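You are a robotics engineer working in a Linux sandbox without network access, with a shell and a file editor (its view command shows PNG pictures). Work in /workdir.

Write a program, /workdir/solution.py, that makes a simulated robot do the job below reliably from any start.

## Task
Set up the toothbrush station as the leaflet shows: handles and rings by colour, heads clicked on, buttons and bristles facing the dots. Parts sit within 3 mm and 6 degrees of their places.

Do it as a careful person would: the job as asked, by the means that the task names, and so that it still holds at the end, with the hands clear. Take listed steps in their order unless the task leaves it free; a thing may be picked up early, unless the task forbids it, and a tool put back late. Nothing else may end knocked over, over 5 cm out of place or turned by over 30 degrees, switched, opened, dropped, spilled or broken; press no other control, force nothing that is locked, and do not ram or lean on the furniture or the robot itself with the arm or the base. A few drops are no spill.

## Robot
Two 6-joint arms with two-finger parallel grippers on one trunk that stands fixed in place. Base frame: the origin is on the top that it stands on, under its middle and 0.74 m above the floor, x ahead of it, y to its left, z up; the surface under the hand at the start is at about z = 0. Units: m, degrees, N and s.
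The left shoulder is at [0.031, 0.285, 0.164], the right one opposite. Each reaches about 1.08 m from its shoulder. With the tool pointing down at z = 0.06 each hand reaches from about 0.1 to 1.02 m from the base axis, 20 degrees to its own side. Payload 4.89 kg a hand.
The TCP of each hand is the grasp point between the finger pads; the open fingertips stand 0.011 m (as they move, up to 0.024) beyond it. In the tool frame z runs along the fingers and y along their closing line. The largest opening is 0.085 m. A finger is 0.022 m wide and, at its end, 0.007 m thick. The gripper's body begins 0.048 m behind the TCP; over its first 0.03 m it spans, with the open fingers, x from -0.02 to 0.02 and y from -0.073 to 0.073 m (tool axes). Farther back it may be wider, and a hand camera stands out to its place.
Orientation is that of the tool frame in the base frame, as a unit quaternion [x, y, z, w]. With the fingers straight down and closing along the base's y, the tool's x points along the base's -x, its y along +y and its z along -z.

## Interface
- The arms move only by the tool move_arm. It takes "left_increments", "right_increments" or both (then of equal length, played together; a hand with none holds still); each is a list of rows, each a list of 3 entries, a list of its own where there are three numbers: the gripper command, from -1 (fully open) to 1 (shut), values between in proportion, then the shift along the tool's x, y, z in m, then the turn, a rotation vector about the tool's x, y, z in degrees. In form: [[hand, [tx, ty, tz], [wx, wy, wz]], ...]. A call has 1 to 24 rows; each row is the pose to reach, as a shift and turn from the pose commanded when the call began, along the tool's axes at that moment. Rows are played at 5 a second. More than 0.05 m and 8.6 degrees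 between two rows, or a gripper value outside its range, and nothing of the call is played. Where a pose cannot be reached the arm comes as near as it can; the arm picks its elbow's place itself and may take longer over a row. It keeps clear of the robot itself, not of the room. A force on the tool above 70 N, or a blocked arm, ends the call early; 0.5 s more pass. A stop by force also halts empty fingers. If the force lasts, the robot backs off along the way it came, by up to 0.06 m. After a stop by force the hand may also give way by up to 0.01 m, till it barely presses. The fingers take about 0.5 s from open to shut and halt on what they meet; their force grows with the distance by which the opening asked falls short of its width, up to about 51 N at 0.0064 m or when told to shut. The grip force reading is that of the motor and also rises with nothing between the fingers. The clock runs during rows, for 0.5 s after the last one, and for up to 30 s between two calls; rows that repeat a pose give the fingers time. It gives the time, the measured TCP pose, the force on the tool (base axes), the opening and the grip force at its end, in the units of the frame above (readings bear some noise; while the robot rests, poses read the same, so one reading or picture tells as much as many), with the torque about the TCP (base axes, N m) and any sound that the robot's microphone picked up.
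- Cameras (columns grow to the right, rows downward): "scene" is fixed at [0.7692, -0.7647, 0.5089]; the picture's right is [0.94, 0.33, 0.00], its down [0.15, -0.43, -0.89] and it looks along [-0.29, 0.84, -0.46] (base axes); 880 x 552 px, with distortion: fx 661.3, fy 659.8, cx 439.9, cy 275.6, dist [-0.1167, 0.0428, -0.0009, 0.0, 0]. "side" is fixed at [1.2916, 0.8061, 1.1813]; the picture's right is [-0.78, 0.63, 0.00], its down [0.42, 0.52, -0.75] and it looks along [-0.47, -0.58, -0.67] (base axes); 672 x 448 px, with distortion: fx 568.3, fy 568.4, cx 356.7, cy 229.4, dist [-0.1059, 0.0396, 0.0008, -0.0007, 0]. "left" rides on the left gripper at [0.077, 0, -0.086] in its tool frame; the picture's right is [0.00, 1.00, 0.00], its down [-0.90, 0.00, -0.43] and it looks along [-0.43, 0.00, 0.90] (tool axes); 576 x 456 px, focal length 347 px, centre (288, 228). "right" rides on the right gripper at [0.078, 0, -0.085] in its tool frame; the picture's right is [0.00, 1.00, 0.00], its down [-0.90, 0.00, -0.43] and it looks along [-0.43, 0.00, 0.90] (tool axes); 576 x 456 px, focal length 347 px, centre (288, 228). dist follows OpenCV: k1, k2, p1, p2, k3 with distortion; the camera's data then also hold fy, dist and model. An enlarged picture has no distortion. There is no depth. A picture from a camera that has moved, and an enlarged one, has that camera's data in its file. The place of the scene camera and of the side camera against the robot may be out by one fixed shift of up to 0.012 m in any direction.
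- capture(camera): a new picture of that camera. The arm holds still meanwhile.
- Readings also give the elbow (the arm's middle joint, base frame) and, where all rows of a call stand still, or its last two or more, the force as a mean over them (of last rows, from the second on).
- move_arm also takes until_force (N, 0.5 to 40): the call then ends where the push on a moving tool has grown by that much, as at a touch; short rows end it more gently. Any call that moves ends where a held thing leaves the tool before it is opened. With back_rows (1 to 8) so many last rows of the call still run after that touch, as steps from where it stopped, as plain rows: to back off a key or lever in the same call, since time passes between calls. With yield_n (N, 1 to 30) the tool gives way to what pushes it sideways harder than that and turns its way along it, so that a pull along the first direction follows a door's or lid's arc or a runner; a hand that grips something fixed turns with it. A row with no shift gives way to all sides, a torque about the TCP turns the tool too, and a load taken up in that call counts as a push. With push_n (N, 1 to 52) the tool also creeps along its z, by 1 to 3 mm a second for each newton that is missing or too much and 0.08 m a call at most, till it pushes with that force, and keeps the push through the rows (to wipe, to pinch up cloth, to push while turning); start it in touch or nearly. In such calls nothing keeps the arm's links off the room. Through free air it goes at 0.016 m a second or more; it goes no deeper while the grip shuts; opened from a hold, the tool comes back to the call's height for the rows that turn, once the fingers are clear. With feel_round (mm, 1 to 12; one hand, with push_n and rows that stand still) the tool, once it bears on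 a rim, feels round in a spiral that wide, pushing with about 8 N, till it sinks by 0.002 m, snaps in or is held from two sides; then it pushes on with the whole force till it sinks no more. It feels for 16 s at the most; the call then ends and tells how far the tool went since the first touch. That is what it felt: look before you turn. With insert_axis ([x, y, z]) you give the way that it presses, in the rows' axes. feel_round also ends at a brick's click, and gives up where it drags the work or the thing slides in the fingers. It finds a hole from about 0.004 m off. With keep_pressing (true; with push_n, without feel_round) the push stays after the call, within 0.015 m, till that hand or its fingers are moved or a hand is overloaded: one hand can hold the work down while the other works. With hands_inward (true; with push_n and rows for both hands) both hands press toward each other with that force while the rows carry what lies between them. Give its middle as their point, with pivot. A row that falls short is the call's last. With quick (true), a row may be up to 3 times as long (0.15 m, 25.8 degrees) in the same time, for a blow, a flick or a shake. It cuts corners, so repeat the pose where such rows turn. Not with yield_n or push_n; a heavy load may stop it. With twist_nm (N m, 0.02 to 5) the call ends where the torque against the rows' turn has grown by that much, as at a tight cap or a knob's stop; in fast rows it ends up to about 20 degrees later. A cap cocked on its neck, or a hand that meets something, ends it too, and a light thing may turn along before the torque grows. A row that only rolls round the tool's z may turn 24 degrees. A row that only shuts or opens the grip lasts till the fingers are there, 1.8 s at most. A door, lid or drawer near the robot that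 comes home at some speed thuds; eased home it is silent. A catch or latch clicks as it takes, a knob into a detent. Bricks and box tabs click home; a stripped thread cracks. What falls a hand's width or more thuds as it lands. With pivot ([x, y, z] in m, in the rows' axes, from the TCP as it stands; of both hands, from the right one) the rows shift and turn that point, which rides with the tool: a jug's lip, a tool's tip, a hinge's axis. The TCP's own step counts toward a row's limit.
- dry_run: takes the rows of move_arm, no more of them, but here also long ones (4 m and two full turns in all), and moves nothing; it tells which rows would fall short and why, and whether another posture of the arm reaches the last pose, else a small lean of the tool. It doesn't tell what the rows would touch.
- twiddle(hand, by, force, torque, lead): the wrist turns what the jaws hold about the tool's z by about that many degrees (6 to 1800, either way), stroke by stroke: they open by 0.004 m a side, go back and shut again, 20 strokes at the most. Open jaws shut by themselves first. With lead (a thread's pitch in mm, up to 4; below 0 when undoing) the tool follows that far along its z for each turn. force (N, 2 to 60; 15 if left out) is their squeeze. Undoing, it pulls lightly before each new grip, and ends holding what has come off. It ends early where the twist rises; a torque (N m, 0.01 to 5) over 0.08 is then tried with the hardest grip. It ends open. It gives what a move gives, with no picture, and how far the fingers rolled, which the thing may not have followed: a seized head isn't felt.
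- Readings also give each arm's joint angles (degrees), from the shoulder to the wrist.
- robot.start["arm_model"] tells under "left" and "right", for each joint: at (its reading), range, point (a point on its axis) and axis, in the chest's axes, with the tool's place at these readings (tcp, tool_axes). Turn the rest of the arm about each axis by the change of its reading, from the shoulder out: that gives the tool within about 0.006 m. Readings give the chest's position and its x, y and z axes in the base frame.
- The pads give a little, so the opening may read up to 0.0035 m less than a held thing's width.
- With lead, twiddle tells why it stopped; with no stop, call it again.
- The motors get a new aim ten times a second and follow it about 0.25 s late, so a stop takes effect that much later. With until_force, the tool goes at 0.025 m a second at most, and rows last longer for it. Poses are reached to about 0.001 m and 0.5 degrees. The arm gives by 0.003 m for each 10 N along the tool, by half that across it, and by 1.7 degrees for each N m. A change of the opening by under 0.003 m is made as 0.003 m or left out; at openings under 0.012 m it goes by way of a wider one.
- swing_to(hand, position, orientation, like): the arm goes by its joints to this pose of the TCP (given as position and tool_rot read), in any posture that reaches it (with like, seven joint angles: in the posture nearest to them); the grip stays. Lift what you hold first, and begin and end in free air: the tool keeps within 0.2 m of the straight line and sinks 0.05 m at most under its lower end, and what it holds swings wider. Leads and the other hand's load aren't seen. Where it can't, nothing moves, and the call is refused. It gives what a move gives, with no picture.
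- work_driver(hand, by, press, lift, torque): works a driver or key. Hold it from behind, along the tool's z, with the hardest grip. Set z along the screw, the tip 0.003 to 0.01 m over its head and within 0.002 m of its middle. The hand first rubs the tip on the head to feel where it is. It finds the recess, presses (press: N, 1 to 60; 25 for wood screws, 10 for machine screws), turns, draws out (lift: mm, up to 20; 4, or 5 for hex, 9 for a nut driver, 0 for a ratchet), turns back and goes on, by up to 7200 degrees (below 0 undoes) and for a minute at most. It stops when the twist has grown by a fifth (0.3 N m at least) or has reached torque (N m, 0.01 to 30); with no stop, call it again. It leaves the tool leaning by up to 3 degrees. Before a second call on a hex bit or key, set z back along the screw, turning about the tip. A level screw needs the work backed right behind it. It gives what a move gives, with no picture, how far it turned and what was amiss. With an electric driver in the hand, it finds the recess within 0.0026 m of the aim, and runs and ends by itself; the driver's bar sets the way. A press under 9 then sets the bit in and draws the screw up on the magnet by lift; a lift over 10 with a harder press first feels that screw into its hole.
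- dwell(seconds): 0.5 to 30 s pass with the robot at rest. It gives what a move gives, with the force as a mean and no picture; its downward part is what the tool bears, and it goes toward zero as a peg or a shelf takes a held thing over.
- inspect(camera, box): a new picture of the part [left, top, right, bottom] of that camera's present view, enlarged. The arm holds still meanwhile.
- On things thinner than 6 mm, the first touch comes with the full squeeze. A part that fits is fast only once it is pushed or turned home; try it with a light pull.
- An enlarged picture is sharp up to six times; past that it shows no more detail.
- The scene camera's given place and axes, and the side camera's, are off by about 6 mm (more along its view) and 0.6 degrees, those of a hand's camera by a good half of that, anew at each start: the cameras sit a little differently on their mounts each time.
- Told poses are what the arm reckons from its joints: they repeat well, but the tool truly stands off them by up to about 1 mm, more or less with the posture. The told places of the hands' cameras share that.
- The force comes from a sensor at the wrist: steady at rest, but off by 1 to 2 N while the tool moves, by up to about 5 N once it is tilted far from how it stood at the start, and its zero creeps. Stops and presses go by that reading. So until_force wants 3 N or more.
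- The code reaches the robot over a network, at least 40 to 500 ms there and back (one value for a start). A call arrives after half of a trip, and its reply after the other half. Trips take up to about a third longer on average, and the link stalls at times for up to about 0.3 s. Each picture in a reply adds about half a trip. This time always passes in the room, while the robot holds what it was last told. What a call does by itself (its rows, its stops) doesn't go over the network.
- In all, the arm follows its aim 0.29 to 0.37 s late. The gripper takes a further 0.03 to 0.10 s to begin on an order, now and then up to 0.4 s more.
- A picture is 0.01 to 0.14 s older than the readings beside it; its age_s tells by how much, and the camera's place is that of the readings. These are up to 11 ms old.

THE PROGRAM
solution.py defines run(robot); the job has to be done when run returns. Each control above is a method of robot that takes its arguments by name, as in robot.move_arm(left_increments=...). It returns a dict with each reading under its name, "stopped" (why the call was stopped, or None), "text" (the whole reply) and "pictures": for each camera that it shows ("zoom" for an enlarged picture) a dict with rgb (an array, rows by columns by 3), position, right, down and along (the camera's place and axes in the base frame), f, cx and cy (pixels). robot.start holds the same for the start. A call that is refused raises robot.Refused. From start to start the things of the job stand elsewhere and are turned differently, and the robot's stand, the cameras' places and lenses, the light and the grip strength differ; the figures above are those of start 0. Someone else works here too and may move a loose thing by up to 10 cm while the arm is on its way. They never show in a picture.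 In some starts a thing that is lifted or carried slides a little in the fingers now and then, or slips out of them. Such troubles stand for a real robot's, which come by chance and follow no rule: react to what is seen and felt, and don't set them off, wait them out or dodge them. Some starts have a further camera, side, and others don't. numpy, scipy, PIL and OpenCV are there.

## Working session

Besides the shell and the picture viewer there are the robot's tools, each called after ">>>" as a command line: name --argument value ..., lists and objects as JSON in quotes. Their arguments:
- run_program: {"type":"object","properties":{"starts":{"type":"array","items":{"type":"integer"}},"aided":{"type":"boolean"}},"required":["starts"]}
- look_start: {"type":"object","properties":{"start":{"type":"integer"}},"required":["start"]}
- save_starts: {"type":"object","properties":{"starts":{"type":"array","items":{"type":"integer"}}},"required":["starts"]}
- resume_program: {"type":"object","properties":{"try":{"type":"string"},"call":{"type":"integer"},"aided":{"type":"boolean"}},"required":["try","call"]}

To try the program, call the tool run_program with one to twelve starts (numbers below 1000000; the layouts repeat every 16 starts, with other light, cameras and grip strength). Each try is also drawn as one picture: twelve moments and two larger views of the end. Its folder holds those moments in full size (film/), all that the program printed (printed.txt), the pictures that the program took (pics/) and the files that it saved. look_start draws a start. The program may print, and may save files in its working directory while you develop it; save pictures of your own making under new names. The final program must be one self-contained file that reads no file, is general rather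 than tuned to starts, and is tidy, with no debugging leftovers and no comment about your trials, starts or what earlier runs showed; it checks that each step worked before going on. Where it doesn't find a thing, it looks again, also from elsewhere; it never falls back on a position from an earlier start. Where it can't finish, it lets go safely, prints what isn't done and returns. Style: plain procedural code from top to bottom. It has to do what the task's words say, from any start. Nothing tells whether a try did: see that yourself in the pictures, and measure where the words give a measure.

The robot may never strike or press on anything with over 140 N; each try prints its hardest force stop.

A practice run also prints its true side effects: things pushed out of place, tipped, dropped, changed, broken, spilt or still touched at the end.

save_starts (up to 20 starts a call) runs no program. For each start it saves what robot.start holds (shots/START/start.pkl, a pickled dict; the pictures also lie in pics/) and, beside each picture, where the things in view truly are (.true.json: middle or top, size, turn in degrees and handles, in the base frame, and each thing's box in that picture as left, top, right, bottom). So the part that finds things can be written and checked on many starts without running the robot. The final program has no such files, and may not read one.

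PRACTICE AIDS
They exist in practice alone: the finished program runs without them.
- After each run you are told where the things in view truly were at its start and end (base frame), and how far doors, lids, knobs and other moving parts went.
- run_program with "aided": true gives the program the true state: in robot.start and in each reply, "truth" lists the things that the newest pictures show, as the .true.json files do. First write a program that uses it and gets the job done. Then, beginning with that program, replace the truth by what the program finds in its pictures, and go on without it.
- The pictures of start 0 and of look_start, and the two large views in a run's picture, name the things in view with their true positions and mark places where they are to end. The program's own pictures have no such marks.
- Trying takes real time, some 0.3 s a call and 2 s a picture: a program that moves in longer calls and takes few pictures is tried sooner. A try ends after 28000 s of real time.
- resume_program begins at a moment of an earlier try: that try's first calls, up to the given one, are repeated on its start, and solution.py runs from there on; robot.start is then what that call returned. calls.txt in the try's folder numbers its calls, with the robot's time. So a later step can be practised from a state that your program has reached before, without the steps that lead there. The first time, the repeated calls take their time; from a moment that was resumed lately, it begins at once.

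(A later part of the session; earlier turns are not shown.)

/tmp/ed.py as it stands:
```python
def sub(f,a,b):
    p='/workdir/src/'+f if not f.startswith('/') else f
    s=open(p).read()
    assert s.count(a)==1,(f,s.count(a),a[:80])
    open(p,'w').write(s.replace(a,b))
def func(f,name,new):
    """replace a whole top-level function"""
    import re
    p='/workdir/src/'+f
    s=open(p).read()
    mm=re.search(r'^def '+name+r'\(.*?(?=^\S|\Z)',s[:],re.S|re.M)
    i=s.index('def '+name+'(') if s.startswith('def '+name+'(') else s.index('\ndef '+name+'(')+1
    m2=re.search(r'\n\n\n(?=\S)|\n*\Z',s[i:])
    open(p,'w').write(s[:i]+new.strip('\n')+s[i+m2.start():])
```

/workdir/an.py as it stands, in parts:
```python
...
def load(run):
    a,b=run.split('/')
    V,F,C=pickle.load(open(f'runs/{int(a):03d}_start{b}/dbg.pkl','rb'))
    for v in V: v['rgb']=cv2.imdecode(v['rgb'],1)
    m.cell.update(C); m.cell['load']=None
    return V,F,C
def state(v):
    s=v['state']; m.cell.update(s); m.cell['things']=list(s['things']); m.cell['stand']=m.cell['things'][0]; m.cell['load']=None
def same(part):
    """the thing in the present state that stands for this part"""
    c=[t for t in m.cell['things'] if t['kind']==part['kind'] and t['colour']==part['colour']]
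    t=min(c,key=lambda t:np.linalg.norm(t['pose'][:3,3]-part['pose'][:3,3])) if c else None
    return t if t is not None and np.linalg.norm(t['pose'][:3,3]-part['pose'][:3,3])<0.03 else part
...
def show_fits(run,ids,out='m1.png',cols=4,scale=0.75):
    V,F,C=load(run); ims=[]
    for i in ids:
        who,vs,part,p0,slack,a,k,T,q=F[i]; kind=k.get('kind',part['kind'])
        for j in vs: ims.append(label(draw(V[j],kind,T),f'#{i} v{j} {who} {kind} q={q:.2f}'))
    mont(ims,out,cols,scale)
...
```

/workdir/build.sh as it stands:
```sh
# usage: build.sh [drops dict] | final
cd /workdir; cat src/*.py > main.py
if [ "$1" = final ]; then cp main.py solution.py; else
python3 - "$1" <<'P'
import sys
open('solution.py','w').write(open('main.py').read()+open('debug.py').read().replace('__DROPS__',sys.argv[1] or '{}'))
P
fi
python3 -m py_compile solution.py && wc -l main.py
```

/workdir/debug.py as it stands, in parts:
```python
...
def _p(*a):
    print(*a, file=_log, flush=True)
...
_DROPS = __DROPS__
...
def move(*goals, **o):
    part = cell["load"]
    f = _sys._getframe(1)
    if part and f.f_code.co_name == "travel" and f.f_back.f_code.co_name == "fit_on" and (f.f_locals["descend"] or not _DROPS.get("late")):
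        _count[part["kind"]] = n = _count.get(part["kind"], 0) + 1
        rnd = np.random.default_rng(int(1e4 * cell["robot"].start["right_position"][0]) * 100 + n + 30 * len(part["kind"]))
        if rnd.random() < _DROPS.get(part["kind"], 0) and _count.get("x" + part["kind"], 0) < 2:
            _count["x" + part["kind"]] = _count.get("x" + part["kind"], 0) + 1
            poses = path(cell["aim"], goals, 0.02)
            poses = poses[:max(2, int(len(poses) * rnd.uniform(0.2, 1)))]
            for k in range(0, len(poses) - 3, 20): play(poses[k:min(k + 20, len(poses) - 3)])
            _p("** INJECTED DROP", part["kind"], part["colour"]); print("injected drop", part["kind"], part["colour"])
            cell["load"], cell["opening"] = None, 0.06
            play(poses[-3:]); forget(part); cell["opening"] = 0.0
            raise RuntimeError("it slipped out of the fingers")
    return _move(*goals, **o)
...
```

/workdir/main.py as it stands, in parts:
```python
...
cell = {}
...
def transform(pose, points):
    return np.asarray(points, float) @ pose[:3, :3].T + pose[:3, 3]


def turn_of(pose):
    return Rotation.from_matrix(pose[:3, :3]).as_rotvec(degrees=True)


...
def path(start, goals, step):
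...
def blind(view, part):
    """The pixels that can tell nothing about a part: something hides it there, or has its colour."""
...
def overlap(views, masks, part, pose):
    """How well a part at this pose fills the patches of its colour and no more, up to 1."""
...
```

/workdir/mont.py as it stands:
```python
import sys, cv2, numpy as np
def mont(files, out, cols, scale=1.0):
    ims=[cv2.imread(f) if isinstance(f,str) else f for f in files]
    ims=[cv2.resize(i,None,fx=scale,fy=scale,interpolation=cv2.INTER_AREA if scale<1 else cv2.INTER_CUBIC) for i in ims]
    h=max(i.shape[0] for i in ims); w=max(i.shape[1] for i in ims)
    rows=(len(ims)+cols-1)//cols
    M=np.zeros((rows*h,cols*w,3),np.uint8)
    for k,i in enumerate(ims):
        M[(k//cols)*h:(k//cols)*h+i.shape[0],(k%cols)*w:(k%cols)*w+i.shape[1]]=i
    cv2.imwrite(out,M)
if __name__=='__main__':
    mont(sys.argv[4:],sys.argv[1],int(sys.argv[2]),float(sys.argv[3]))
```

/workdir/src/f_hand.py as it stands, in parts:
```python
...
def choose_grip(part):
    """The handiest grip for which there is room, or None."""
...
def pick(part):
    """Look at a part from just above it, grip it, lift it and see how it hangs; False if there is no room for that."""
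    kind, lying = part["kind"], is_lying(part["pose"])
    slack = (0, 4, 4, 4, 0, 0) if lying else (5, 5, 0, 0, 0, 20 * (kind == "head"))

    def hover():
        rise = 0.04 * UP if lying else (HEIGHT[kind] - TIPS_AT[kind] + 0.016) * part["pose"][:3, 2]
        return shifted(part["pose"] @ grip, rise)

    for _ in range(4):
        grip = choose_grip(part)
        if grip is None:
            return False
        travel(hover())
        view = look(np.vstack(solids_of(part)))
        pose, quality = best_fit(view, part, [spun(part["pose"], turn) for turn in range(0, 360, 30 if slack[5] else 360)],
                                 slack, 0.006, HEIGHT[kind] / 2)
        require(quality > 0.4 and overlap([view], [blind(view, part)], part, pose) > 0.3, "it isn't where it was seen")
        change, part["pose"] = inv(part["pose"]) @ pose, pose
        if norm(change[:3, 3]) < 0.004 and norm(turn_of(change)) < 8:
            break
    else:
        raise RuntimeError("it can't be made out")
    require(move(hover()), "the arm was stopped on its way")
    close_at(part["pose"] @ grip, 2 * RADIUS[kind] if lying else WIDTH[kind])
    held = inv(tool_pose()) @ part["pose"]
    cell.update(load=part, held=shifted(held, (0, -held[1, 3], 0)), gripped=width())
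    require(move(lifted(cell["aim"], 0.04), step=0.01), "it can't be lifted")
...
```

```bash
cd /workdir && for s in 10 3 5 7 8 11; do echo "== $s"; grep -nE "INJECTED|LET GO|push_clear|leant|MODEL|explain.*score=0\.[4-9].*" runs/015_start$s/dbg.txt | awk '/INJECTED|LET GO/{f=1} f' | grep -vE "explain" | cut -c1-170 | head -30; done
```

```text
== 10
185:!! LET GO it slipped out of the fingers
446:** INJECTED DROP ring purple
448:!! LET GO it slipped out of the fingers
501:!! LET GO it slipped out of the fingers
651:** INJECTED DROP ring pink
653:!! LET GO it slipped out of the fingers
798:** INJECTED DROP head white
800:!! LET GO it slipped out of the fingers
855:!! LET GO it can't be made out
905:** INJECTED DROP head white
907:!! LET GO it slipped out of the fingers
== 3
274:** INJECTED DROP handle teal
276:!! LET GO it slipped out of the fingers
660:** INJECTED DROP head white
662:!! LET GO it slipped out of the fingers
768:** INJECTED DROP head white
770:!! LET GO it slipped out of the fingers
946:!! LET GO it slipped out of the fingers
1022:!! LET GO it slipped out of the fingers
== 5
205:** INJECTED DROP handle pink
207:!! LET GO it slipped out of the fingers
263:** INJECTED DROP handle pink
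265:!! LET GO it slipped out of the fingers
498:** INJECTED DROP ring purple
500:!! LET GO it slipped out of the fingers
744:** INJECTED DROP head white
746:!! LET GO it slipped out of the fingers
796:!! LET GO it slipped out of the fingers
907:** INJECTED DROP head white
909:!! LET GO it slipped out of the fingers
1107:!! LET GO it slipped out of the fingers
1179:!! LET GO it slipped out of the fingers
1261:!! LET GO it slipped out of the fingers
== 7
436:** INJECTED DROP ring teal
438:!! LET GO it slipped out of the fingers
540:** INJECTED DROP head white
542:!! LET GO it slipped out of the fingers
597:** INJECTED DROP head white
599:!! LET GO it slipped out of the fingers
== 8
190:** INJECTED DROP handle pink
192:!! LET GO it slipped out of the fingers
242:** INJECTED DROP handle pink
244:!! LET GO it slipped out of the fingers
449:** INJECTED DROP ring purple
451:!! LET GO it slipped out of the fingers
502:** INJECTED DROP ring purple
504:!! LET GO it slipped out of the fingers
747:** INJECTED DROP head white
749:!! LET GO it slipped out of the fingers
807:** INJECTED DROP head white
809:!! LET GO it slipped out of the fingers
== 11
573:** INJECTED DROP head white
575:!! LET GO it slipped out of the fingers
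```

```bash
cd /workdir && cat /tmp/seg.sh; for s in 10 3 5 7 8 11; do echo "== $s"; awk '/LET GO/{f=1;n=0} f&&/explain/&&/score=0\.[4-9]/{if(n++<1)print}' runs/015_start$s/dbg.txt | cut -c1-190; done
```

```text
# usage: seg.sh run from to : compact log
sed -n "$2,$3p" /workdir/runs/$1/dbg.txt | grep -v "^> choose_grip\|^> stand_from\|^< stand_from\|^> sees_\|^> button\|^> choose_turn\|lean 0 roll.*w85" | grep -v "explain.*err \[ *-\?[01]\.[0-9]* *-\?[01]\.[0-9]* *-\?[01]\.[0-9]* *\] dyaw.* tilt 0$" | sed 's/stopped in row [0-9]* (right hand): //; s/the force on the tool changed by as much as was asked.*/TOUCH/' | cut -c1-${4:-215}
== 10
  explain v29 handle teal n=1590 score=0.83 [556.4 -341.5 8.0] yaw 2.7 tilt 0.0 | err [-0.6  0.5 -0.5] dyaw -25.3 tilt 0
  explain v59 ring teal n=333 score=0.68 [394.8 -87.7 14.0] yaw 2.5 tilt 0.0 | err [-0.2  0.3  0. ] dyaw -0.5 tilt 0
  explain v69 ring teal n=325 score=0.68 [394.8 -87.5 14.0] yaw 2.5 tilt 0.0 | err [-0.2  0.5  0. ] dyaw -0.5 tilt 0
  explain v89 ring teal n=332 score=0.68 [394.9 -87.6 14.0] yaw 2.5 tilt 0.0 | err [-0.1  0.4  0. ] dyaw -0.5 tilt 0
  explain v112 head white n=654 score=0.83 [445.3 33.2 8.0] yaw 2.3 tilt 0.0 | err [ 0.3  0.3 -0.5] dyaw -0.7 tilt 0
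  explain v125 head white n=643 score=0.80 [446.2 219.1 8.0] yaw 3.8 tilt 0.0 | err [ 0.2  0.3 -0.5] dyaw 0.8 tilt 0
  explain v133 head white n=1385 score=0.54 [462.6 22.6 13.8] yaw -109.7 tilt 89.8 | err [-2.4 -1.8  0.9] dyaw 158.3 tilt 92
== 3
  explain v37 handle teal n=2322 score=0.78 [449.0 -212.8 8.0] yaw 1.0 tilt 0.0 | err [ 0.   0.2 -0.5] dyaw 130.0 tilt 0
  explain v77 head white n=942 score=0.67 [480.0 -102.9 16.2] yaw 172.2 tilt 91.2 | err [0.9 2.9 2.4] dyaw 21.2 tilt 92
  explain v93 head white n=950 score=0.66 [480.0 -103.0 15.7] yaw 172.2 tilt 91.0 | err [1.  2.9 2. ] dyaw 21.2 tilt 92
  explain v123 head white n=1130 score=0.80 [428.6 6.3 16.7] yaw -16.1 tilt 86.8 | err [0.7 0.5 4.8] dyaw 178.9 tilt 86
  explain v138 head white n=933 score=0.61 [406.0 9.0 4.8] yaw -94.5 tilt 76.8 | err [2.7 0.7 0.6] dyaw -156.5 tilt 92
== 5
  explain v31 handle teal n=1714 score=0.84 [549.6 -374.7 8.0] yaw 0.7 tilt 0.0 | err [-0.4  0.3 -0.5] dyaw -25.3 tilt 0
  explain v41 handle teal n=1731 score=0.83 [549.7 -374.8 8.0] yaw 0.7 tilt 0.0 | err [-0.3  0.2 -0.5] dyaw -25.3 tilt 0
  explain v63 ring teal n=323 score=0.71 [396.9 -115.6 14.0] yaw 0.6 tilt 0.0 | err [-0.1  0.4  0. ] dyaw -0.4 tilt 0
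  explain v96 head white n=558 score=0.71 [451.3 4.3 8.0] yaw 0.4 tilt 0.0 | err [ 0.3  0.3 -0.5] dyaw -0.6 tilt 1
  explain v106 head white n=560 score=0.51 [458.8 189.3 8.0] yaw -33.1 tilt 0.0 | err [-0.5 -0.8 -0.5] dyaw -34.1 tilt 0
  explain v126 head white n=856 score=0.65 [442.1 -54.3 17.7] yaw 172.3 tilt 94.2 | err [-0.1  0.3  0.9] dyaw -178.7 tilt 95
  explain v155 head white n=783 score=0.62 [433.6 -44.4 16.3] yaw -53.0 tilt 91.4 | err [-1.6 -0.5  2.3] dyaw 21.0 tilt 92
  explain v166 head white n=692 score=0.57 [439.9 -3.4 12.7] yaw -90.3 tilt 89.6 | err [ 2.1  0.1 -0.1] dyaw -158.3 tilt 92
  explain v182 head white n=657 score=0.70 [442.8 -47.1 8.0] yaw -114.4 tilt 0.0 | err [-0.   1.1 -0.5] dyaw 0.6 tilt 0
== 7
  explain v55 ring teal n=292 score=0.75 [455.4 -155.6 8.0] yaw 1.0 tilt 0.0 | err [-0.6 -1.6  0. ] dyaw 0.0 tilt 0
  explain v72 head white n=733 score=0.81 [451.0 23.1 8.0] yaw 0.0 tilt 0.0 | err [ 0.  -0.8 -0.5] dyaw -2.0 tilt 0
  explain v84 head white n=741 score=0.83 [453.8 23.9 8.0] yaw 15.1 tilt 0.0 | err [-0.3 -0.6 -0.5] dyaw 0.1 tilt 0
== 8
  explain v31 handle teal n=1740 score=0.83 [560.9 -401.1 8.0] yaw 2.7 tilt 0.0 | err [-1.1  0.9 -0.5] dyaw -25.3 tilt 0
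  explain v41 handle teal n=1751 score=0.83 [560.9 -401.0 8.0] yaw 2.7 tilt 0.0 | err [-1.1  1.  -0.5] dyaw -25.3 tilt 0
  explain v62 ring teal n=334 score=0.71 [399.5 -146.9 14.0] yaw 2.5 tilt 0.0 | err [-0.5  1.1  0. ] dyaw -0.5 tilt 0
  explain v72 ring teal n=341 score=0.71 [399.4 -146.9 14.0] yaw 2.5 tilt 0.0 | err [-0.6  1.1  0. ] dyaw -0.5 tilt 0
  explain v104 head white n=698 score=0.82 [450.9 159.9 8.0] yaw 3.5 tilt 0.0 | err [-1.1  1.  -0.5] dyaw 0.5 tilt 0
  explain v114 head white n=1042 score=0.72 [445.5 -35.3 15.8] yaw -161.9 tilt 90.8 | err [-1.4  3.4  2.3] dyaw 21.1 tilt 92
== 11
  explain v66 head white n=653 score=0.82 [451.9 163.4 8.0] yaw 0.1 tilt 0.0 | err [-0.1 -0.6 -0.5] dyaw 0.1 tilt 0
```

```bash
cd /workdir && python3 - <<'P'
import glob,re
for f in sorted(glob.glob('runs/01[135]_*/dbg.txt')):
    L=open(f).read().split('\n')
    for i,l in enumerate(L):
        if l.startswith('!! FAIL play'):
            ctx=[x for x in L[:i] if x.startswith('>') and not x.startswith(('> stand_from','> choose','> sees'))][-1]
            step=[x for x in L[:i] if x.startswith('> do_step')][-1]
            j=max(k for k in range(i) if L[k].startswith('> pick'))
            prev=[x for x in L[j:i] if x.startswith('  t')][-1]
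            print(f[5:-8],step[10:20],ctx[:12],'|',prev[:34],'->',L[i+1][:34], re.findall(r"row \d+",L[i+1]))
P
```

```text
013_start10 handle 2 0 > fit_on 2 c |   t145 [ 553.1 -265.9  155.8] lean ->   t149 [457.2 -26.5 155. ] lean 0  []
013_start10 handle 1 0 > fit_on 1 c |   t358 [ 451.3 -345.6  157.6] lean ->   t362 [ 455.5 -227.   157.2] lean ['row 17']
013_start15 ring 1 0 c > fit_on 1 c |   t543 [396.  -24.9  80.1] lean 0  ->   t546 [ 445.4 -112.6  119.6] lean ['row 9']
013_start15 head 2 0 c > fit_on 2 c |   t763 [459.9 -78.4 185.8] lean 1  ->   t765 [460.  -78.4 275. ] lean 1  ['row 5']
013_start15 head 0 0 c > set_down c |   t991 [438.9 -16.7  54.5] lean 0  ->   t992 [438.9 -16.7  54.5] lean 0  ['row 1']
013_start20 handle 0 0 > fit_on 0 c |   t258 [ 537.  -339.1  155.8] lean ->   t261 [ 480.9 -213.1  175.7] lean ['row 9']
013_start20 head 3 0 c > fit_on 3 c |   t492 [447.1  38.3 125.5] lean 1  ->   t495 [446.6  37.5 283. ] lean 1  ['row 9']
013_start4 handle 1 0 > fit_on 1 c |   t187 [ 432.3 -339.1  157.4] lean ->   t193 [ 442.4 -183.7  157.5] lean ['row 23']
013_start6 handle 3 0 > fit_on 3 c |   t60 [ 432.1 -292.7  155.7] lean  ->   t63 [ 441.8 -155.2  155.1] lean  ['row 8']
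013_start6 handle 1 0 > fit_on 1 c |   t232 [ 434.5 -363.9  157.2] lean ->   t237 [ 449.4 -191.6  157.2] lean ['row 23']
015_start10 handle 1 0 > fit_on 1 c |   t192 [ 450.8 -345.3  157.4] lean ->   t195 [ 450.2 -287.5  157.9] lean ['row 9']
015_start10 ring 3 1 c > fit_on 3 c |   t555 [443.7  32.5  74.1] lean 0  ->   t557 [444.2  32.9  73.8] lean 0  ['row 3']
015_start3 head 0 0 c > fit_on 0 c |   t1182 [434.6  17.2 126.1] lean 0 ->   t1184 [436.5 -14.5 126.1] lean 0 ['row 4']
015_start3 head 0 1 c > set_down c |   t1301 [435.8   4.8  74.2] lean 4 ->   t1305 [434.5   0.6  79.6] lean 1 ['row 11']
015_start5 head 3 1 c > pick cpu 3 |   t774 [450.8   3.5  86. ] lean 0  ->   t776 [450.6   3.  125.7] lean 0  ['row 5']
015_start5 head 0 0 c > fit_on 0 c |   t1152 [439.   33.8 126.4] lean 0 ->   t1156 [ 414.1 -105.   126.2] lea ['row 10']
015_start5 head 0 1 c > pick cpu 5 |   t1272 [440.8  24.4  34.3] lean 4 ->   t1274 [440.8  24.5  73.8] lean 4 ['row 5']
015_start5 head 0 2 c > fit_on 0 c |   t1390 [438.4  33.3 126.5] lean 0 ->   t1393 [444.9 -65.2 125.4] lean 0 ['row 13']
```

```bash
cd /workdir && bash /tmp/seg.sh 015_start10 800 905 200 | grep -v "^  t.*w85" | head -70
```

```text
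!! LET GO it slipped out of the fingers
> let_go cpu 26
  t826 [444.6  33.2 260.3] lean 0 roll -146 sw 37 F[0.6, -0.8, -0.6] w75.6  
  t827 [444.2  33.  300.2] lean 0 roll -146 sw 37 F[1.2, -0.5, -0.4] w75.6  
> do_step head 3 1 cpu 26
> survey 180 cpu 26
> finish_head 3 cpu 27
  best#295 sees_head v[114] head white q=0.14 [529.7 38.6 155.0] yaw -6.4 tilt 0.1 d=[ 0.4  1.3 -2. ] r=[ 0.   0.1 -8.9] | err [ 84.7   5.3 146.5] dyaw -9.4 tilt 0 [0.14, 0.04, 0.05, 0.0, 0.09, 0.1]
  best#301 sees_head v[115] head white q=0.00 [529.3 37.2 157.0] yaw 2.4 tilt 0.0 d=[ 0. -0.  0.] r=[ 0.  0. -0.] | err [ 84.3   4.3 148.5] dyaw -0.6 tilt 0 [0.0, 0.0, 0.0, 0.0, 0.0, 0.0]
  best#307 sees_head v[116] head white q=0.00 [529.3 37.2 157.0] yaw 2.4 tilt 0.0 d=[ 0. -0.  0.] r=[ 0.  0. -0.] | err [ 84.3   4.3 148.5] dyaw -0.6 tilt 0 [0.0, 0.0, 0.0, 0.0, 0.0, 0.0]
< sees_head False
< finish_head False
> look_closer cpu 28
< look_closer 
> pick cpu 28
< choose_grip [-0.0 0.0 78.0] yaw 180.0 tilt 180.0
  t891 [445.6  33.7 125.4] lean 0 roll 31 sw 37 F[0.9, -0.2, -0.1] w29.5  
  best#315 pick v[119] head white q=0.80 [445.3 33.3 8.0] yaw 15.5 tilt 0.0 d=[ 0.1 -0.2  0. ] r=[0.  0.  9.4] | err [ 0.2  0.9 -0.5] dyaw 12.5 tilt 0 [0.8, 0.78, 0.64, 0.59, 0.55, 0.68, 0.65, 0.64, 0
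< choose_grip [-0.0 0.0 78.0] yaw 180.0 tilt 180.0
  t895 [445.3  33.6 124.9] lean 0 roll 21 sw 37 F[0.7, -0.6, 0.6] w29.5  
  best#338 pick v[120] head white q=0.79 [445.4 33.3 8.0] yaw -15.8 tilt 0.0 d=[ 0.1 -0.   0. ] r=[  0.    0.  -31.3] | err [ 0.3 -0.2 -0.5] dyaw -18.8 tilt 0 [0.74, 0.72, 0.58, 0.56, 0.52, 0.63, 0.58
< choose_grip [-0.0 0.0 78.0] yaw 180.0 tilt 180.0
  t899 [445.7  33.8 125.6] lean 0 roll 52 sw 37 F[0.5, -0.9, -0.2] w29.5  
  best#340 pick v[121] head white q=0.80 [445.4 33.0 8.0] yaw 16.2 tilt 0.0 d=[ 0.1 -0.3  0. ] r=[ 0.  0. 32.] | err [ 0.3  0.5 -0.5] dyaw 13.2 tilt 0 [0.71, 0.8, 0.66, 0.61, 0.54, 0.61, 0.57, 0.62, 0
< choose_grip [-0.0 0.0 78.0] yaw 180.0 tilt 180.0
  t904 [445.4  33.  125.7] lean 0 roll 21 sw 37 F[0.4, -1.0, 0.1] w29.5  
  best#362 pick v[122] head white q=0.78 [445.2 33.3 8.0] yaw -15.6 tilt 0.0 d=[-0.1  0.3  0. ] r=[  0.    0.  -31.8] | err [ 0.2 -0.3 -0.5] dyaw -18.6 tilt 0 [0.72, 0.73, 0.59, 0.57, 0.54, 0.62, 0.58
!! LET GO it can't be made out
> let_go cpu 29
  t906 [445.3  32.9 279.9] lean 0 roll 21 sw 37 F[1.0, -0.6, -0.5] w29.5  
> do_step head 3 2 cpu 29
> survey 180 cpu 29
> finish_head 3 cpu 31
  best#374 sees_head v[128] head white q=0.08 [528.9 37.0 158.6] yaw -153.7 tilt 0.2 d=[-0.5 -0.2  1.6] r=[-1.000e-01  2.000e-01 -1.562e+02] | err [ 80.2   3.1 150.1] dyaw -156.7 tilt 0 [0.0, 0.0, 0.0
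  best#377 sees_head v[129] head white q=0.00 [529.3 37.2 157.0] yaw 2.5 tilt 0.0 d=[0. 0. 0.] r=[ 0.  0. -0.] | err [ 84.3   4.3 148.5] dyaw -0.5 tilt 0 [0.0, 0.0, 0.0, 0.0, 0.0, 0.0]
  best#383 sees_head v[130] head white q=0.00 [529.3 37.2 157.0] yaw 2.5 tilt 0.0 d=[0. 0. 0.] r=[ 0.  0. -0.] | err [ 84.3   4.3 148.5] dyaw -0.5 tilt 0 [0.0, 0.0, 0.0, 0.0, 0.0, 0.0]
< sees_head False
< finish_head False
> pick cpu 31
< choose_grip [0.0 -0.0 78.0] yaw -0.0 tilt 180.0
  t948 [550.2 148.  125.5] lean 0 roll -143 sw 39 F[0.8, -0.7, 0.3] w30.4  
  best#389 pick v[131] head white q=0.81 [548.9 148.9 8.0] yaw 2.6 tilt 0.0 d=[-0.5  0.5  0. ] r=[0.  0.  0.1] | err [-0.1 -0.  -0.5] dyaw -0.4 tilt 0 [0.81, 0.65, 0.53, 0.4, 0.48, 0.49, 0.55, 0.49, 0
  t950 [549.6 148.8 125.5] lean 0 roll -143 sw 39 F[0.9, -0.7, 0.4] w30.4  
  t953 [549.  148.3  86.2] lean 0 roll -144 sw 39 F[0.7, -0.7, 0.3] w30.4 {'until_force': 6} 
  t954 [550.  149.   86.1] lean 0 roll -144 sw 39 F[0.6, -0.5, 0.2] w30.4  
  t955 [548.5 149.3  86.2] lean 0 roll -144 sw 39 F[0.4, -0.6, 0.3] w30.4  
  t956 [549.1 148.3  85.9] lean 0 roll -144 sw 39 F[0.7, -0.4, -0.2] w30.4  
  t958 [548.4 149.4  86.1] lean 0 roll -144 sw 39 F[0.6, -1.0, -0.3] w30.4  
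  t959 [548.4 149.3  86.2] lean 0 roll -144 sw 39 F[0.6, -0.9, 0.1] w10.9  
  t961 [548.6 149.3 125.8] lean 0 roll -144 sw 39 F[0.8, -0.6, -0.7] w10.9  
  best#401 check_hold v[132] head white q=0.91 [548.2 148.9 48.2] yaw 2.5 tilt 0.9 d=[-0.7  0.2  0.2] r=[-0.2  0.5 -0. ] | err [-0.2  0.3  0.7] dyaw -0.5 tilt 0 [0.91, 0.64, 0.63]
  fit#404 check_hold v[132] head white q=0.75 [548.6 149.0 48.0] yaw 2.5 tilt 0.4 d=[-0.3  0.3  0. ] r=[-0. -0.  0.] | err [-0.2  0.2  0.5] dyaw -0.5 tilt 0
< pick True
> fit_on 3 cpu 31
< choose_turn 0
  t965 [444.7  33.2 206.2] lean 1 roll -146 sw 37 F[0.8, -0.6, -0.7] w10.9  
  t967 [444.2  33.1 280.7] lean 1 roll -146 sw 37 F[1.0, -0.2, -0.1] w10.9  
** INJECTED DROP head white
```

```bash
cd /workdir && python3 - <<'P'
import glob,re
for f in sorted(glob.glob('runs/01[35]_*/dbg.txt')):
    L=open(f).read().split('\n'); inside=False
    for i,l in enumerate(L):
        if l.startswith('> look_closer'): inside=True; best=None
        if inside and 'explain' in l and 'head' in l:
            s=float(re.search(r'score=(\S+)',l).group(1))
            if best is None or s>best[0]: best=(s,l)
        if l.startswith('< look_closer'):
            inside=False
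            if best and 'tilt 0.0' in best[1]:
                nxt=[x for x in L[i:i+14] if 'best#' in x and 'pick' in x]
                g=[x for x in L[i:i+14] if x.startswith('< choose_grip')]
                print(f[5:-8],best[1][10:14],best[1][best[1].index('score'):].replace('tilt 0.0 ',''),'||',g[0][-22:-10] if g else '',[re.search(r'dyaw \S+',x).group(0) for x in nxt])
P
python3 -c "
from an import *
show_fits('15/10',[315,338,389],cols=3,scale=1)"
```

```text
013_start15 v110 score=0.90 [437.9 11.5 8.0] yaw 86.6 | err [-1.  -0.5 -0.5] dyaw -0.4 tilt 0 || 0] yaw -0.0  ['dyaw -0.7']
013_start20 v78  score=0.86 [446.6 38.1 8.0] yaw 0.2 | err [-0.4 -0.9 -0.5] dyaw -0.8 tilt 0 || ] yaw 180.0  ['dyaw -5.2']
015_start10 v117 score=0.88 [445.2 33.5 8.0] yaw 6.1 | err [ 0.1  0.7 -0.5] dyaw 3.1 tilt 0 || ] yaw 180.0  ['dyaw 12.5', 'dyaw -18.8', 'dyaw 13.2']
015_start10 v146 score=0.87 [445.0 33.3 8.0] yaw 6.0 | err [-0.1  0.5 -0.5] dyaw 3.0 tilt 0 || ] yaw 180.0  ['dyaw -5.8', 'dyaw -8.3']
015_start10 v153 score=0.74 [545.7 223.8 8.0] yaw 41.3 | err [-0.8  1.2 -0.5] dyaw 38.3 tilt 0 || ] yaw 180.0  ['dyaw -9.3', 'dyaw -1.6']
015_start10 v169 score=0.88 [441.2 80.3 8.0] yaw 3.4 | err [ 0.2 -0.5 -0.5] dyaw -2.6 tilt 0 || 0] yaw -0.0  ['dyaw 0.2']
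015_start11 v73  score=0.86 [441.4 -23.0 8.0] yaw 2.0 | err [-0.6 -0.9 -0.5] dyaw -2.0 tilt 0 || ] yaw 180.0  ['dyaw -7.2']
015_start3 v101 score=0.89 [448.0 -151.1 8.0] yaw 3.5 | err [ 0.   1.1 -0.5] dyaw 2.5 tilt 0 || ] yaw 180.0  ['dyaw 11.8', 'dyaw 19.4']
015_start3 v117 score=0.88 [434.6 17.2 8.0] yaw 177.5 | err [ 0.6  0.3 -0.5] dyaw 3.5 tilt 0 || 0] yaw -0.0  ['dyaw 0.8']
015_start3 v149 score=0.88 [435.0 14.2 8.0] yaw 173.7 | err [ 0.   0.4 -0.5] dyaw 3.7 tilt 0 || 0] yaw -0.0  ['dyaw 0.9']
015_start5 v102 score=0.82 [451.0 4.1 8.0] yaw 1.0 | err [ 0.   0.1 -0.5] dyaw 0.0 tilt 1 || ] yaw 180.0  ['dyaw 2.5']
015_start5 v117 score=0.86 [453.0 3.5 8.0] yaw -0.8 | err [-0.   0.4 -0.5] dyaw -3.8 tilt 0 || ] yaw 180.0  ['dyaw 7.3', 'dyaw 2.9']
015_start5 v148 score=0.87 [439.0 33.8 8.0] yaw -90.7 | err [-0.  -0.2 -0.5] dyaw 1.3 tilt 0 || 0] yaw -0.0  ['dyaw 0.6']
015_start5 v179 score=0.85 [438.4 33.9 8.0] yaw 177.7 | err [-0.6  0.  -0.5] dyaw 3.7 tilt 0 || 0] yaw -0.0  ['dyaw 0.9']
015_start5 v191 score=0.87 [442.6 -47.4 8.0] yaw -113.0 | err [-0.1  0.8 -0.5] dyaw 2.0 tilt 0 || 0] yaw -0.0  ['dyaw 1.4']
015_start7 v77  score=0.84 [450.9 23.2 8.0] yaw 5.7 | err [-0.1 -0.6 -0.5] dyaw 3.7 tilt 0 || ] yaw 180.0  ['dyaw 3.6']
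015_start7 v94  score=0.86 [453.6 23.8 8.0] yaw 11.7 | err [-0.5 -0.8 -0.5] dyaw -3.3 tilt 0 || ] yaw 180.0  ['dyaw -2.0']
015_start8 v111 score=0.85 [447.4 -25.3 8.0] yaw 4.4 | err [-0.6  0.8 -0.5] dyaw -0.6 tilt 0 || ] yaw 180.0  ['dyaw 7.2']
015_start8 v144 score=0.86 [435.8 1.7 8.0] yaw 176.7 | err [-1.2  0.8 -0.5] dyaw 3.7 tilt 0 || 0] yaw -0.0  ['dyaw 1.4']
```

View /workdir/m1.png

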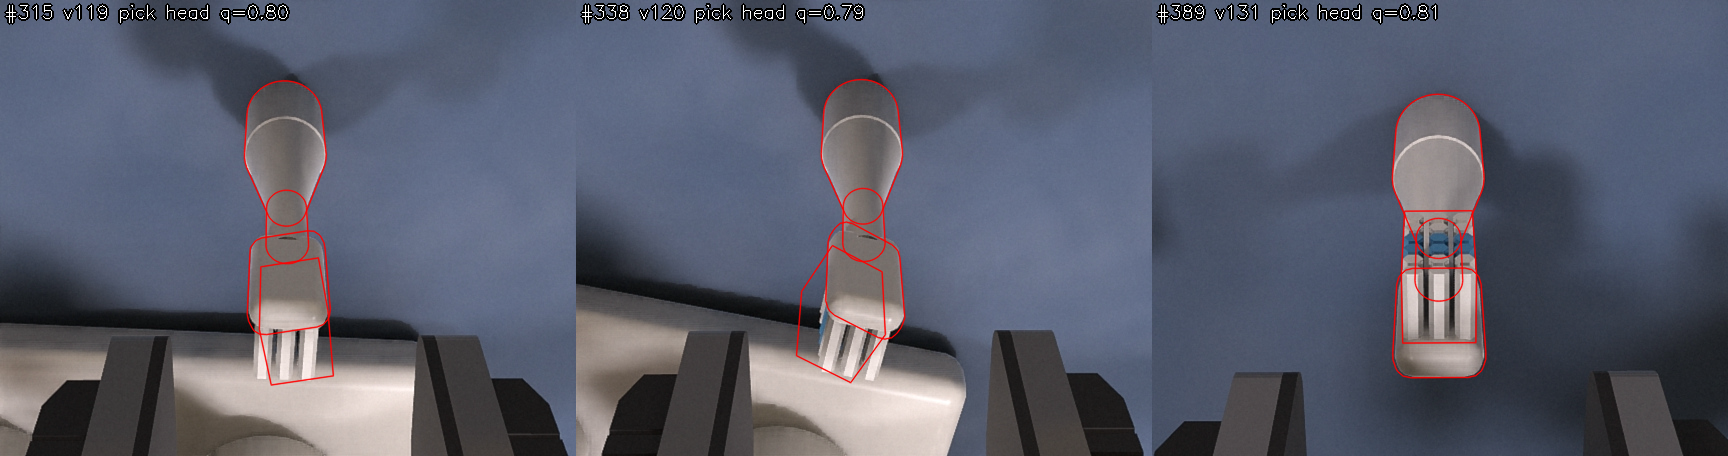

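```bash
cd /workdir && python3 - <<'P'
import glob,re
for f in sorted(glob.glob('runs/01[35]_*/dbg.txt')):
    L=open(f).read().split('\n')
    for i,l in enumerate(L):
        if 'best#' in l and ' pick ' in l and 'head' in l and 'tilt 0.0' in l:
            d=float(re.search(r'dyaw (\S+)',l).group(1))
            seg=[]
            for x in L[i+1:i+90]:
                if ' pick ' in x or 'LET GO' in x or x.startswith('> do_step'): break
                seg.append(x)
            h=[re.search(r'dyaw (\S+)',x).group(1) for x in seg if 'best#' in x and 'check_hold' in x]
            s=[re.search(r'yaw (\S+) tilt.*dyaw (\S+)',x).groups() for x in seg if 'best#' in x and 'sees_head' in x]
            w=[re.search(r' w(\S+)',x).group(1) for x in seg if x.startswith('  t') and float(re.search(r' w(\S+)',x).group(1))<15][:1]
            if abs(d)>3 and h: print(f[5:-8],'pick',d,'hold',h,'w',w,'seen',s)
P
grep -n "snap\|TOUCH\|goes_on\|sees_head v" runs/015_start5/dbg.txt | grep -A4 -B3 "snap" | cut -c1-150 | tail -32
```

```text
013_start20 pick -5.2 hold ['-4.1', '-3.3'] w ['11.2'] seen [('3.0', '-0.0')]
015_start10 pick -8.3 hold ['-0.4'] w ['10.9'] seen []
015_start11 pick -7.2 hold ['-0.2'] w ['10.9'] seen []
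015_start3 pick 19.4 hold ['-1.5'] w ['11.2'] seen []
015_start7 pick 3.6 hold ['2.6'] w ['11.2'] seen []
015_start8 pick 7.2 hold ['-1.9'] w ['11.2'] seen []
823:  best#458 sees_head v[110] head white q=0.00 [535.0 5.8 157.0] yaw 0.6 tilt 0.0 d=[0. 0. 0.] r=[ 0.  0. -0.] | err [ 82.    2.9 148.5] dyaw -2.4 
826:  best#464 sees_head v[111] head white q=0.00 [535.0 5.8 157.0] yaw 0.6 tilt 0.0 d=[0. 0. 0.] r=[ 0.  0. -0.] | err [ 82.    2.9 148.5] dyaw -2.4 
851:> goes_on cpu 41
865:  t857 [536.    5.5 234.8] lean 0 roll -151 sw 30 F[-0.9, -0.4, 25.7] w10.9  ['heard: snap']
867:< goes_on True
873:  best#493 sees_head v[115] head white q=0.76 [535.5 5.7 156.7] yaw 0.3 tilt 0.5 d=[ 0.5 -0.1 -0.3] r=[ 0.2 -0.4 -0.3] | err [-0.8  0.6 -0.8] dyaw
876:  best#497 sees_head v[116] head white q=0.67 [535.3 5.6 156.0] yaw 0.6 tilt 0.1 d=[ 0.3 -0.2 -1. ] r=[-0.1  0.1 -0. ] | err [-0.6  0.7 -1.5] dyaw
931:  best#549 sees_head v[127] head white q=0.31 [537.3 -54.9 164.9] yaw -0.4 tilt 0.3 d=[0.6 0.2 7.9] r=[-0.2  0.2 -1.1] | err [  1.4 -59.8   7.4] d
934:  best#553 sees_head v[128] head white q=0.00 [536.7 -55.1 157.0] yaw 0.7 tilt 0.0 d=[0. 0. 0.] r=[0. 0. 0.] | err [  0.7 -60.1  -0.5] dyaw 0.7 ti
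937:  best#559 sees_head v[129] head white q=0.00 [536.7 -55.1 157.0] yaw 0.7 tilt 0.0 d=[0. 0. 0.] r=[0. 0. 0.] | err [  0.7 -60.1  -0.5] dyaw 0.7 ti
962:> goes_on cpu 46
974:  t984 [538.1 -55.3 236.5] lean 1 roll -156 sw 24 F[-1.4, -0.8, 15.8] w10.9  ['heard: snap']
977:< goes_on True
983:  best#586 sees_head v[133] head white q=0.85 [536.3 -55.7 157.1] yaw 0.0 tilt 0.4 d=[ 0.  -0.5  0.1] r=[-0.4 -0.1 -0.6] | err [-0.7  0.5 -1.4] dy
986:  best#592 sees_head v[134] head white q=0.79 [534.5 -56.7 152.9] yaw 2.8 tilt 0.8 d=[-1.8 -1.5 -4.1] r=[ 0.1 -0.8  2.1] | err [-3.  -0.7 -5.5] dy
1013:> goes_on cpu 48
1021:  t1043 [ 534.6 -115.3  236.4] lean 2 roll -162 sw 19 F[-0.7, 0.2, 12.6] w10.9  ['heard: snap']
1024:< goes_on True
1030:  best#619 sees_head v[138] head white q=0.82 [534.9 -114.7 153.8] yaw 0.7 tilt 0.9 d=[-0.8 -0.1 -3.2] r=[-0.1 -0.9  0.1] | err [-1.6  0.4 -3.7] 
1125:  best#659 sees_head v[156] head white q=0.00 [538.0 -175.9 157.0] yaw 0.6 tilt 0.0 d=[0. 0. 0.] r=[ 0.  0. -0.] | err [  2.  -60.9  -0.5] dyaw -
1128:  best#665 sees_head v[157] head white q=0.00 [538.0 -175.9 157.0] yaw 0.6 tilt 0.0 d=[0. 0. 0.] r=[ 0.  0. -0.] | err [  2.  -60.9  -0.5] dyaw -
--
1282:  best#746 sees_head v[188] head white q=0.00 [538.0 -175.9 157.0] yaw 0.7 tilt 0.0 d=[0. 0. 0.] r=[ 0.  0. -0.] | err [  1.  -60.9  -0.5] dyaw -
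1285:  best#752 sees_head v[189] head white q=0.00 [538.0 -175.9 157.0] yaw 0.7 tilt 0.0 d=[0. 0. 0.] r=[ 0.  0. -0.] | err [  1.  -60.9  -0.5] dyaw -
1317:> goes_on cpu 59
1329:  t1489 [ 538.1 -176.1  235.6] lean 1 roll -168 sw 13 F[-1.9, -0.2, 16.7] w11.2  ['heard: snap']
1331:< goes_on True
1337:  best#781 sees_head v[195] head white q=0.72 [537.9 -175.8 156.1] yaw -0.7 tilt 0.7 d=[-0.3 -0.1 -0.9] r=[-0.6 -0.4 -1.4] | err [-0.4  0.6 -1.4]
```

```bash
cd /workdir && python3 - <<'P'
from an import *
import glob,re
for run in ['15/5','15/10','15/3','15/7','15/8','15/11']:
    V,F,C=load(run); out=[]
    L=open('runs/015_start%s/dbg.txt'%run[3:]).read().split('\n')
    for l in L:
        if 'best#' in l and 'sees_head' in l:
            i=int(re.search(r'best#(\d+)',l).group(1)); who,vs,part,p0,slack,a,k,T,q=F[i]; v=V[vs[0]]; state(v); p=same(part)
            err=np.array(re.search(r'err \[(.*?)\]',l).group(1).split(),float)
            out.append('%s%d:%.2f/%.2f'%('+' if np.linalg.norm(err)<12 else '-',i,q,m.overlap([v],[m.blind(v,p)],p,T)))
    print(run,' '.join(o for o in out if not o.endswith('0.00/0.00')))
show_fits('15/5',[493,497,586,592,549,619],cols=3,scale=0.8)
P
```

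```text
15/5 -400:0.21/0.00 -456:0.18/0.00 +493:0.76/0.04 +497:0.67/0.84 -549:0.31/-0.00 -553:0.00/-0.00 -559:0.00/-0.00 +586:0.85/0.17 +592:0.79/0.86 +619:0.82/0.64 -659:0.00/-0.00 -671:0.00/-0.00 -707:0.00/-0.00 -752:0.00/-0.00 +781:0.72/0.70
15/10 -295:0.14/0.00 -374:0.08/0.00 -417:0.13/0.00 -429:0.00/-0.00 +456:0.66/0.01 +463:0.79/0.85 +504:0.66/0.69 +544:0.83/0.68 +588:0.69/0.68
15/3 +195:0.72/0.72 -227:0.17/0.02 -230:0.00/-0.00 -236:0.00/-0.00 +263:0.68/0.15 +270:0.72/0.84 -314:0.14/-0.00 -315:0.00/-0.00 -321:0.10/0.01 +362:0.77/0.67 +484:0.59/0.70
15/7 -181:0.12/0.00 -225:0.20/0.00 +263:0.70/0.00 +269:0.67/0.85 +298:0.79/0.67 +326:0.80/0.70 +352:0.71/0.69
15/8 -286:0.09/0.00 +366:0.84/0.60 +393:0.72/0.66 +433:0.80/0.67 +477:0.74/0.66
15/11 -176:0.16/-0.00 +218:0.76/0.71 +267:0.72/0.68 +294:0.84/0.69 +333:0.84/0.70
```

View /workdir/m1.png

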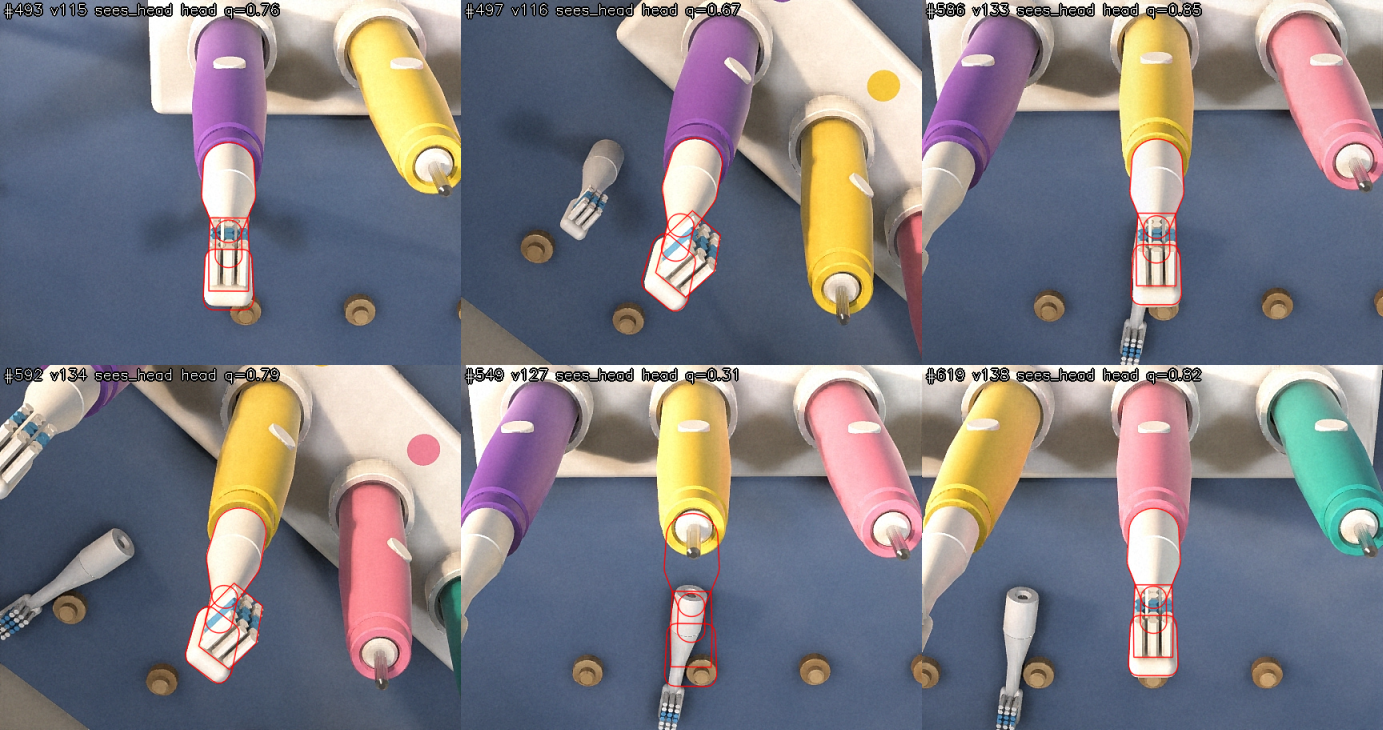

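```bash
cd /workdir && python3 - <<'P'
import sys; sys.path.insert(0,'/tmp')
from ed import *
sub('f_hand.py','''    for _ in range(4):
        grip = choose_grip(part)''','''    for leeway in (8, 8, 20, 40):
        grip = choose_grip(part)''')
sub('f_hand.py','norm(turn_of(change)) < 8:','norm(turn_of(change)) < leeway:')
sub('/workdir/debug.py','''            poses = path(cell["aim"], goals, 0.02)
            poses = poses[:max(2, int(len(poses) * rnd.uniform(0.2, 1)))]''','''            poses = path(cell["aim"], goals, 0.005 if _DROPS.get("late") else 0.02)
            poses = poses[:max(2, int(len(poses) * rnd.uniform(0.55 if _DROPS.get("late") else 0.2, 1)))]''')
sub('/workdir/debug.py','''_p("** INJECTED DROP", part["kind"], part["colour"]); print("injected drop", part["kind"], part["colour"])''','''_p("** INJECTED DROP", part["kind"], part["colour"]); print("injected drop", part["kind"], part["colour"], "at x", round(transform(inv(cell["stand"]["pose"]), part["pose"][:3, 3])[0], 3))''')
P
bash build.sh '{"late":1,"handle":0.12,"ring":0.2,"head":0.5}'
```

```text
1448 main.py
```

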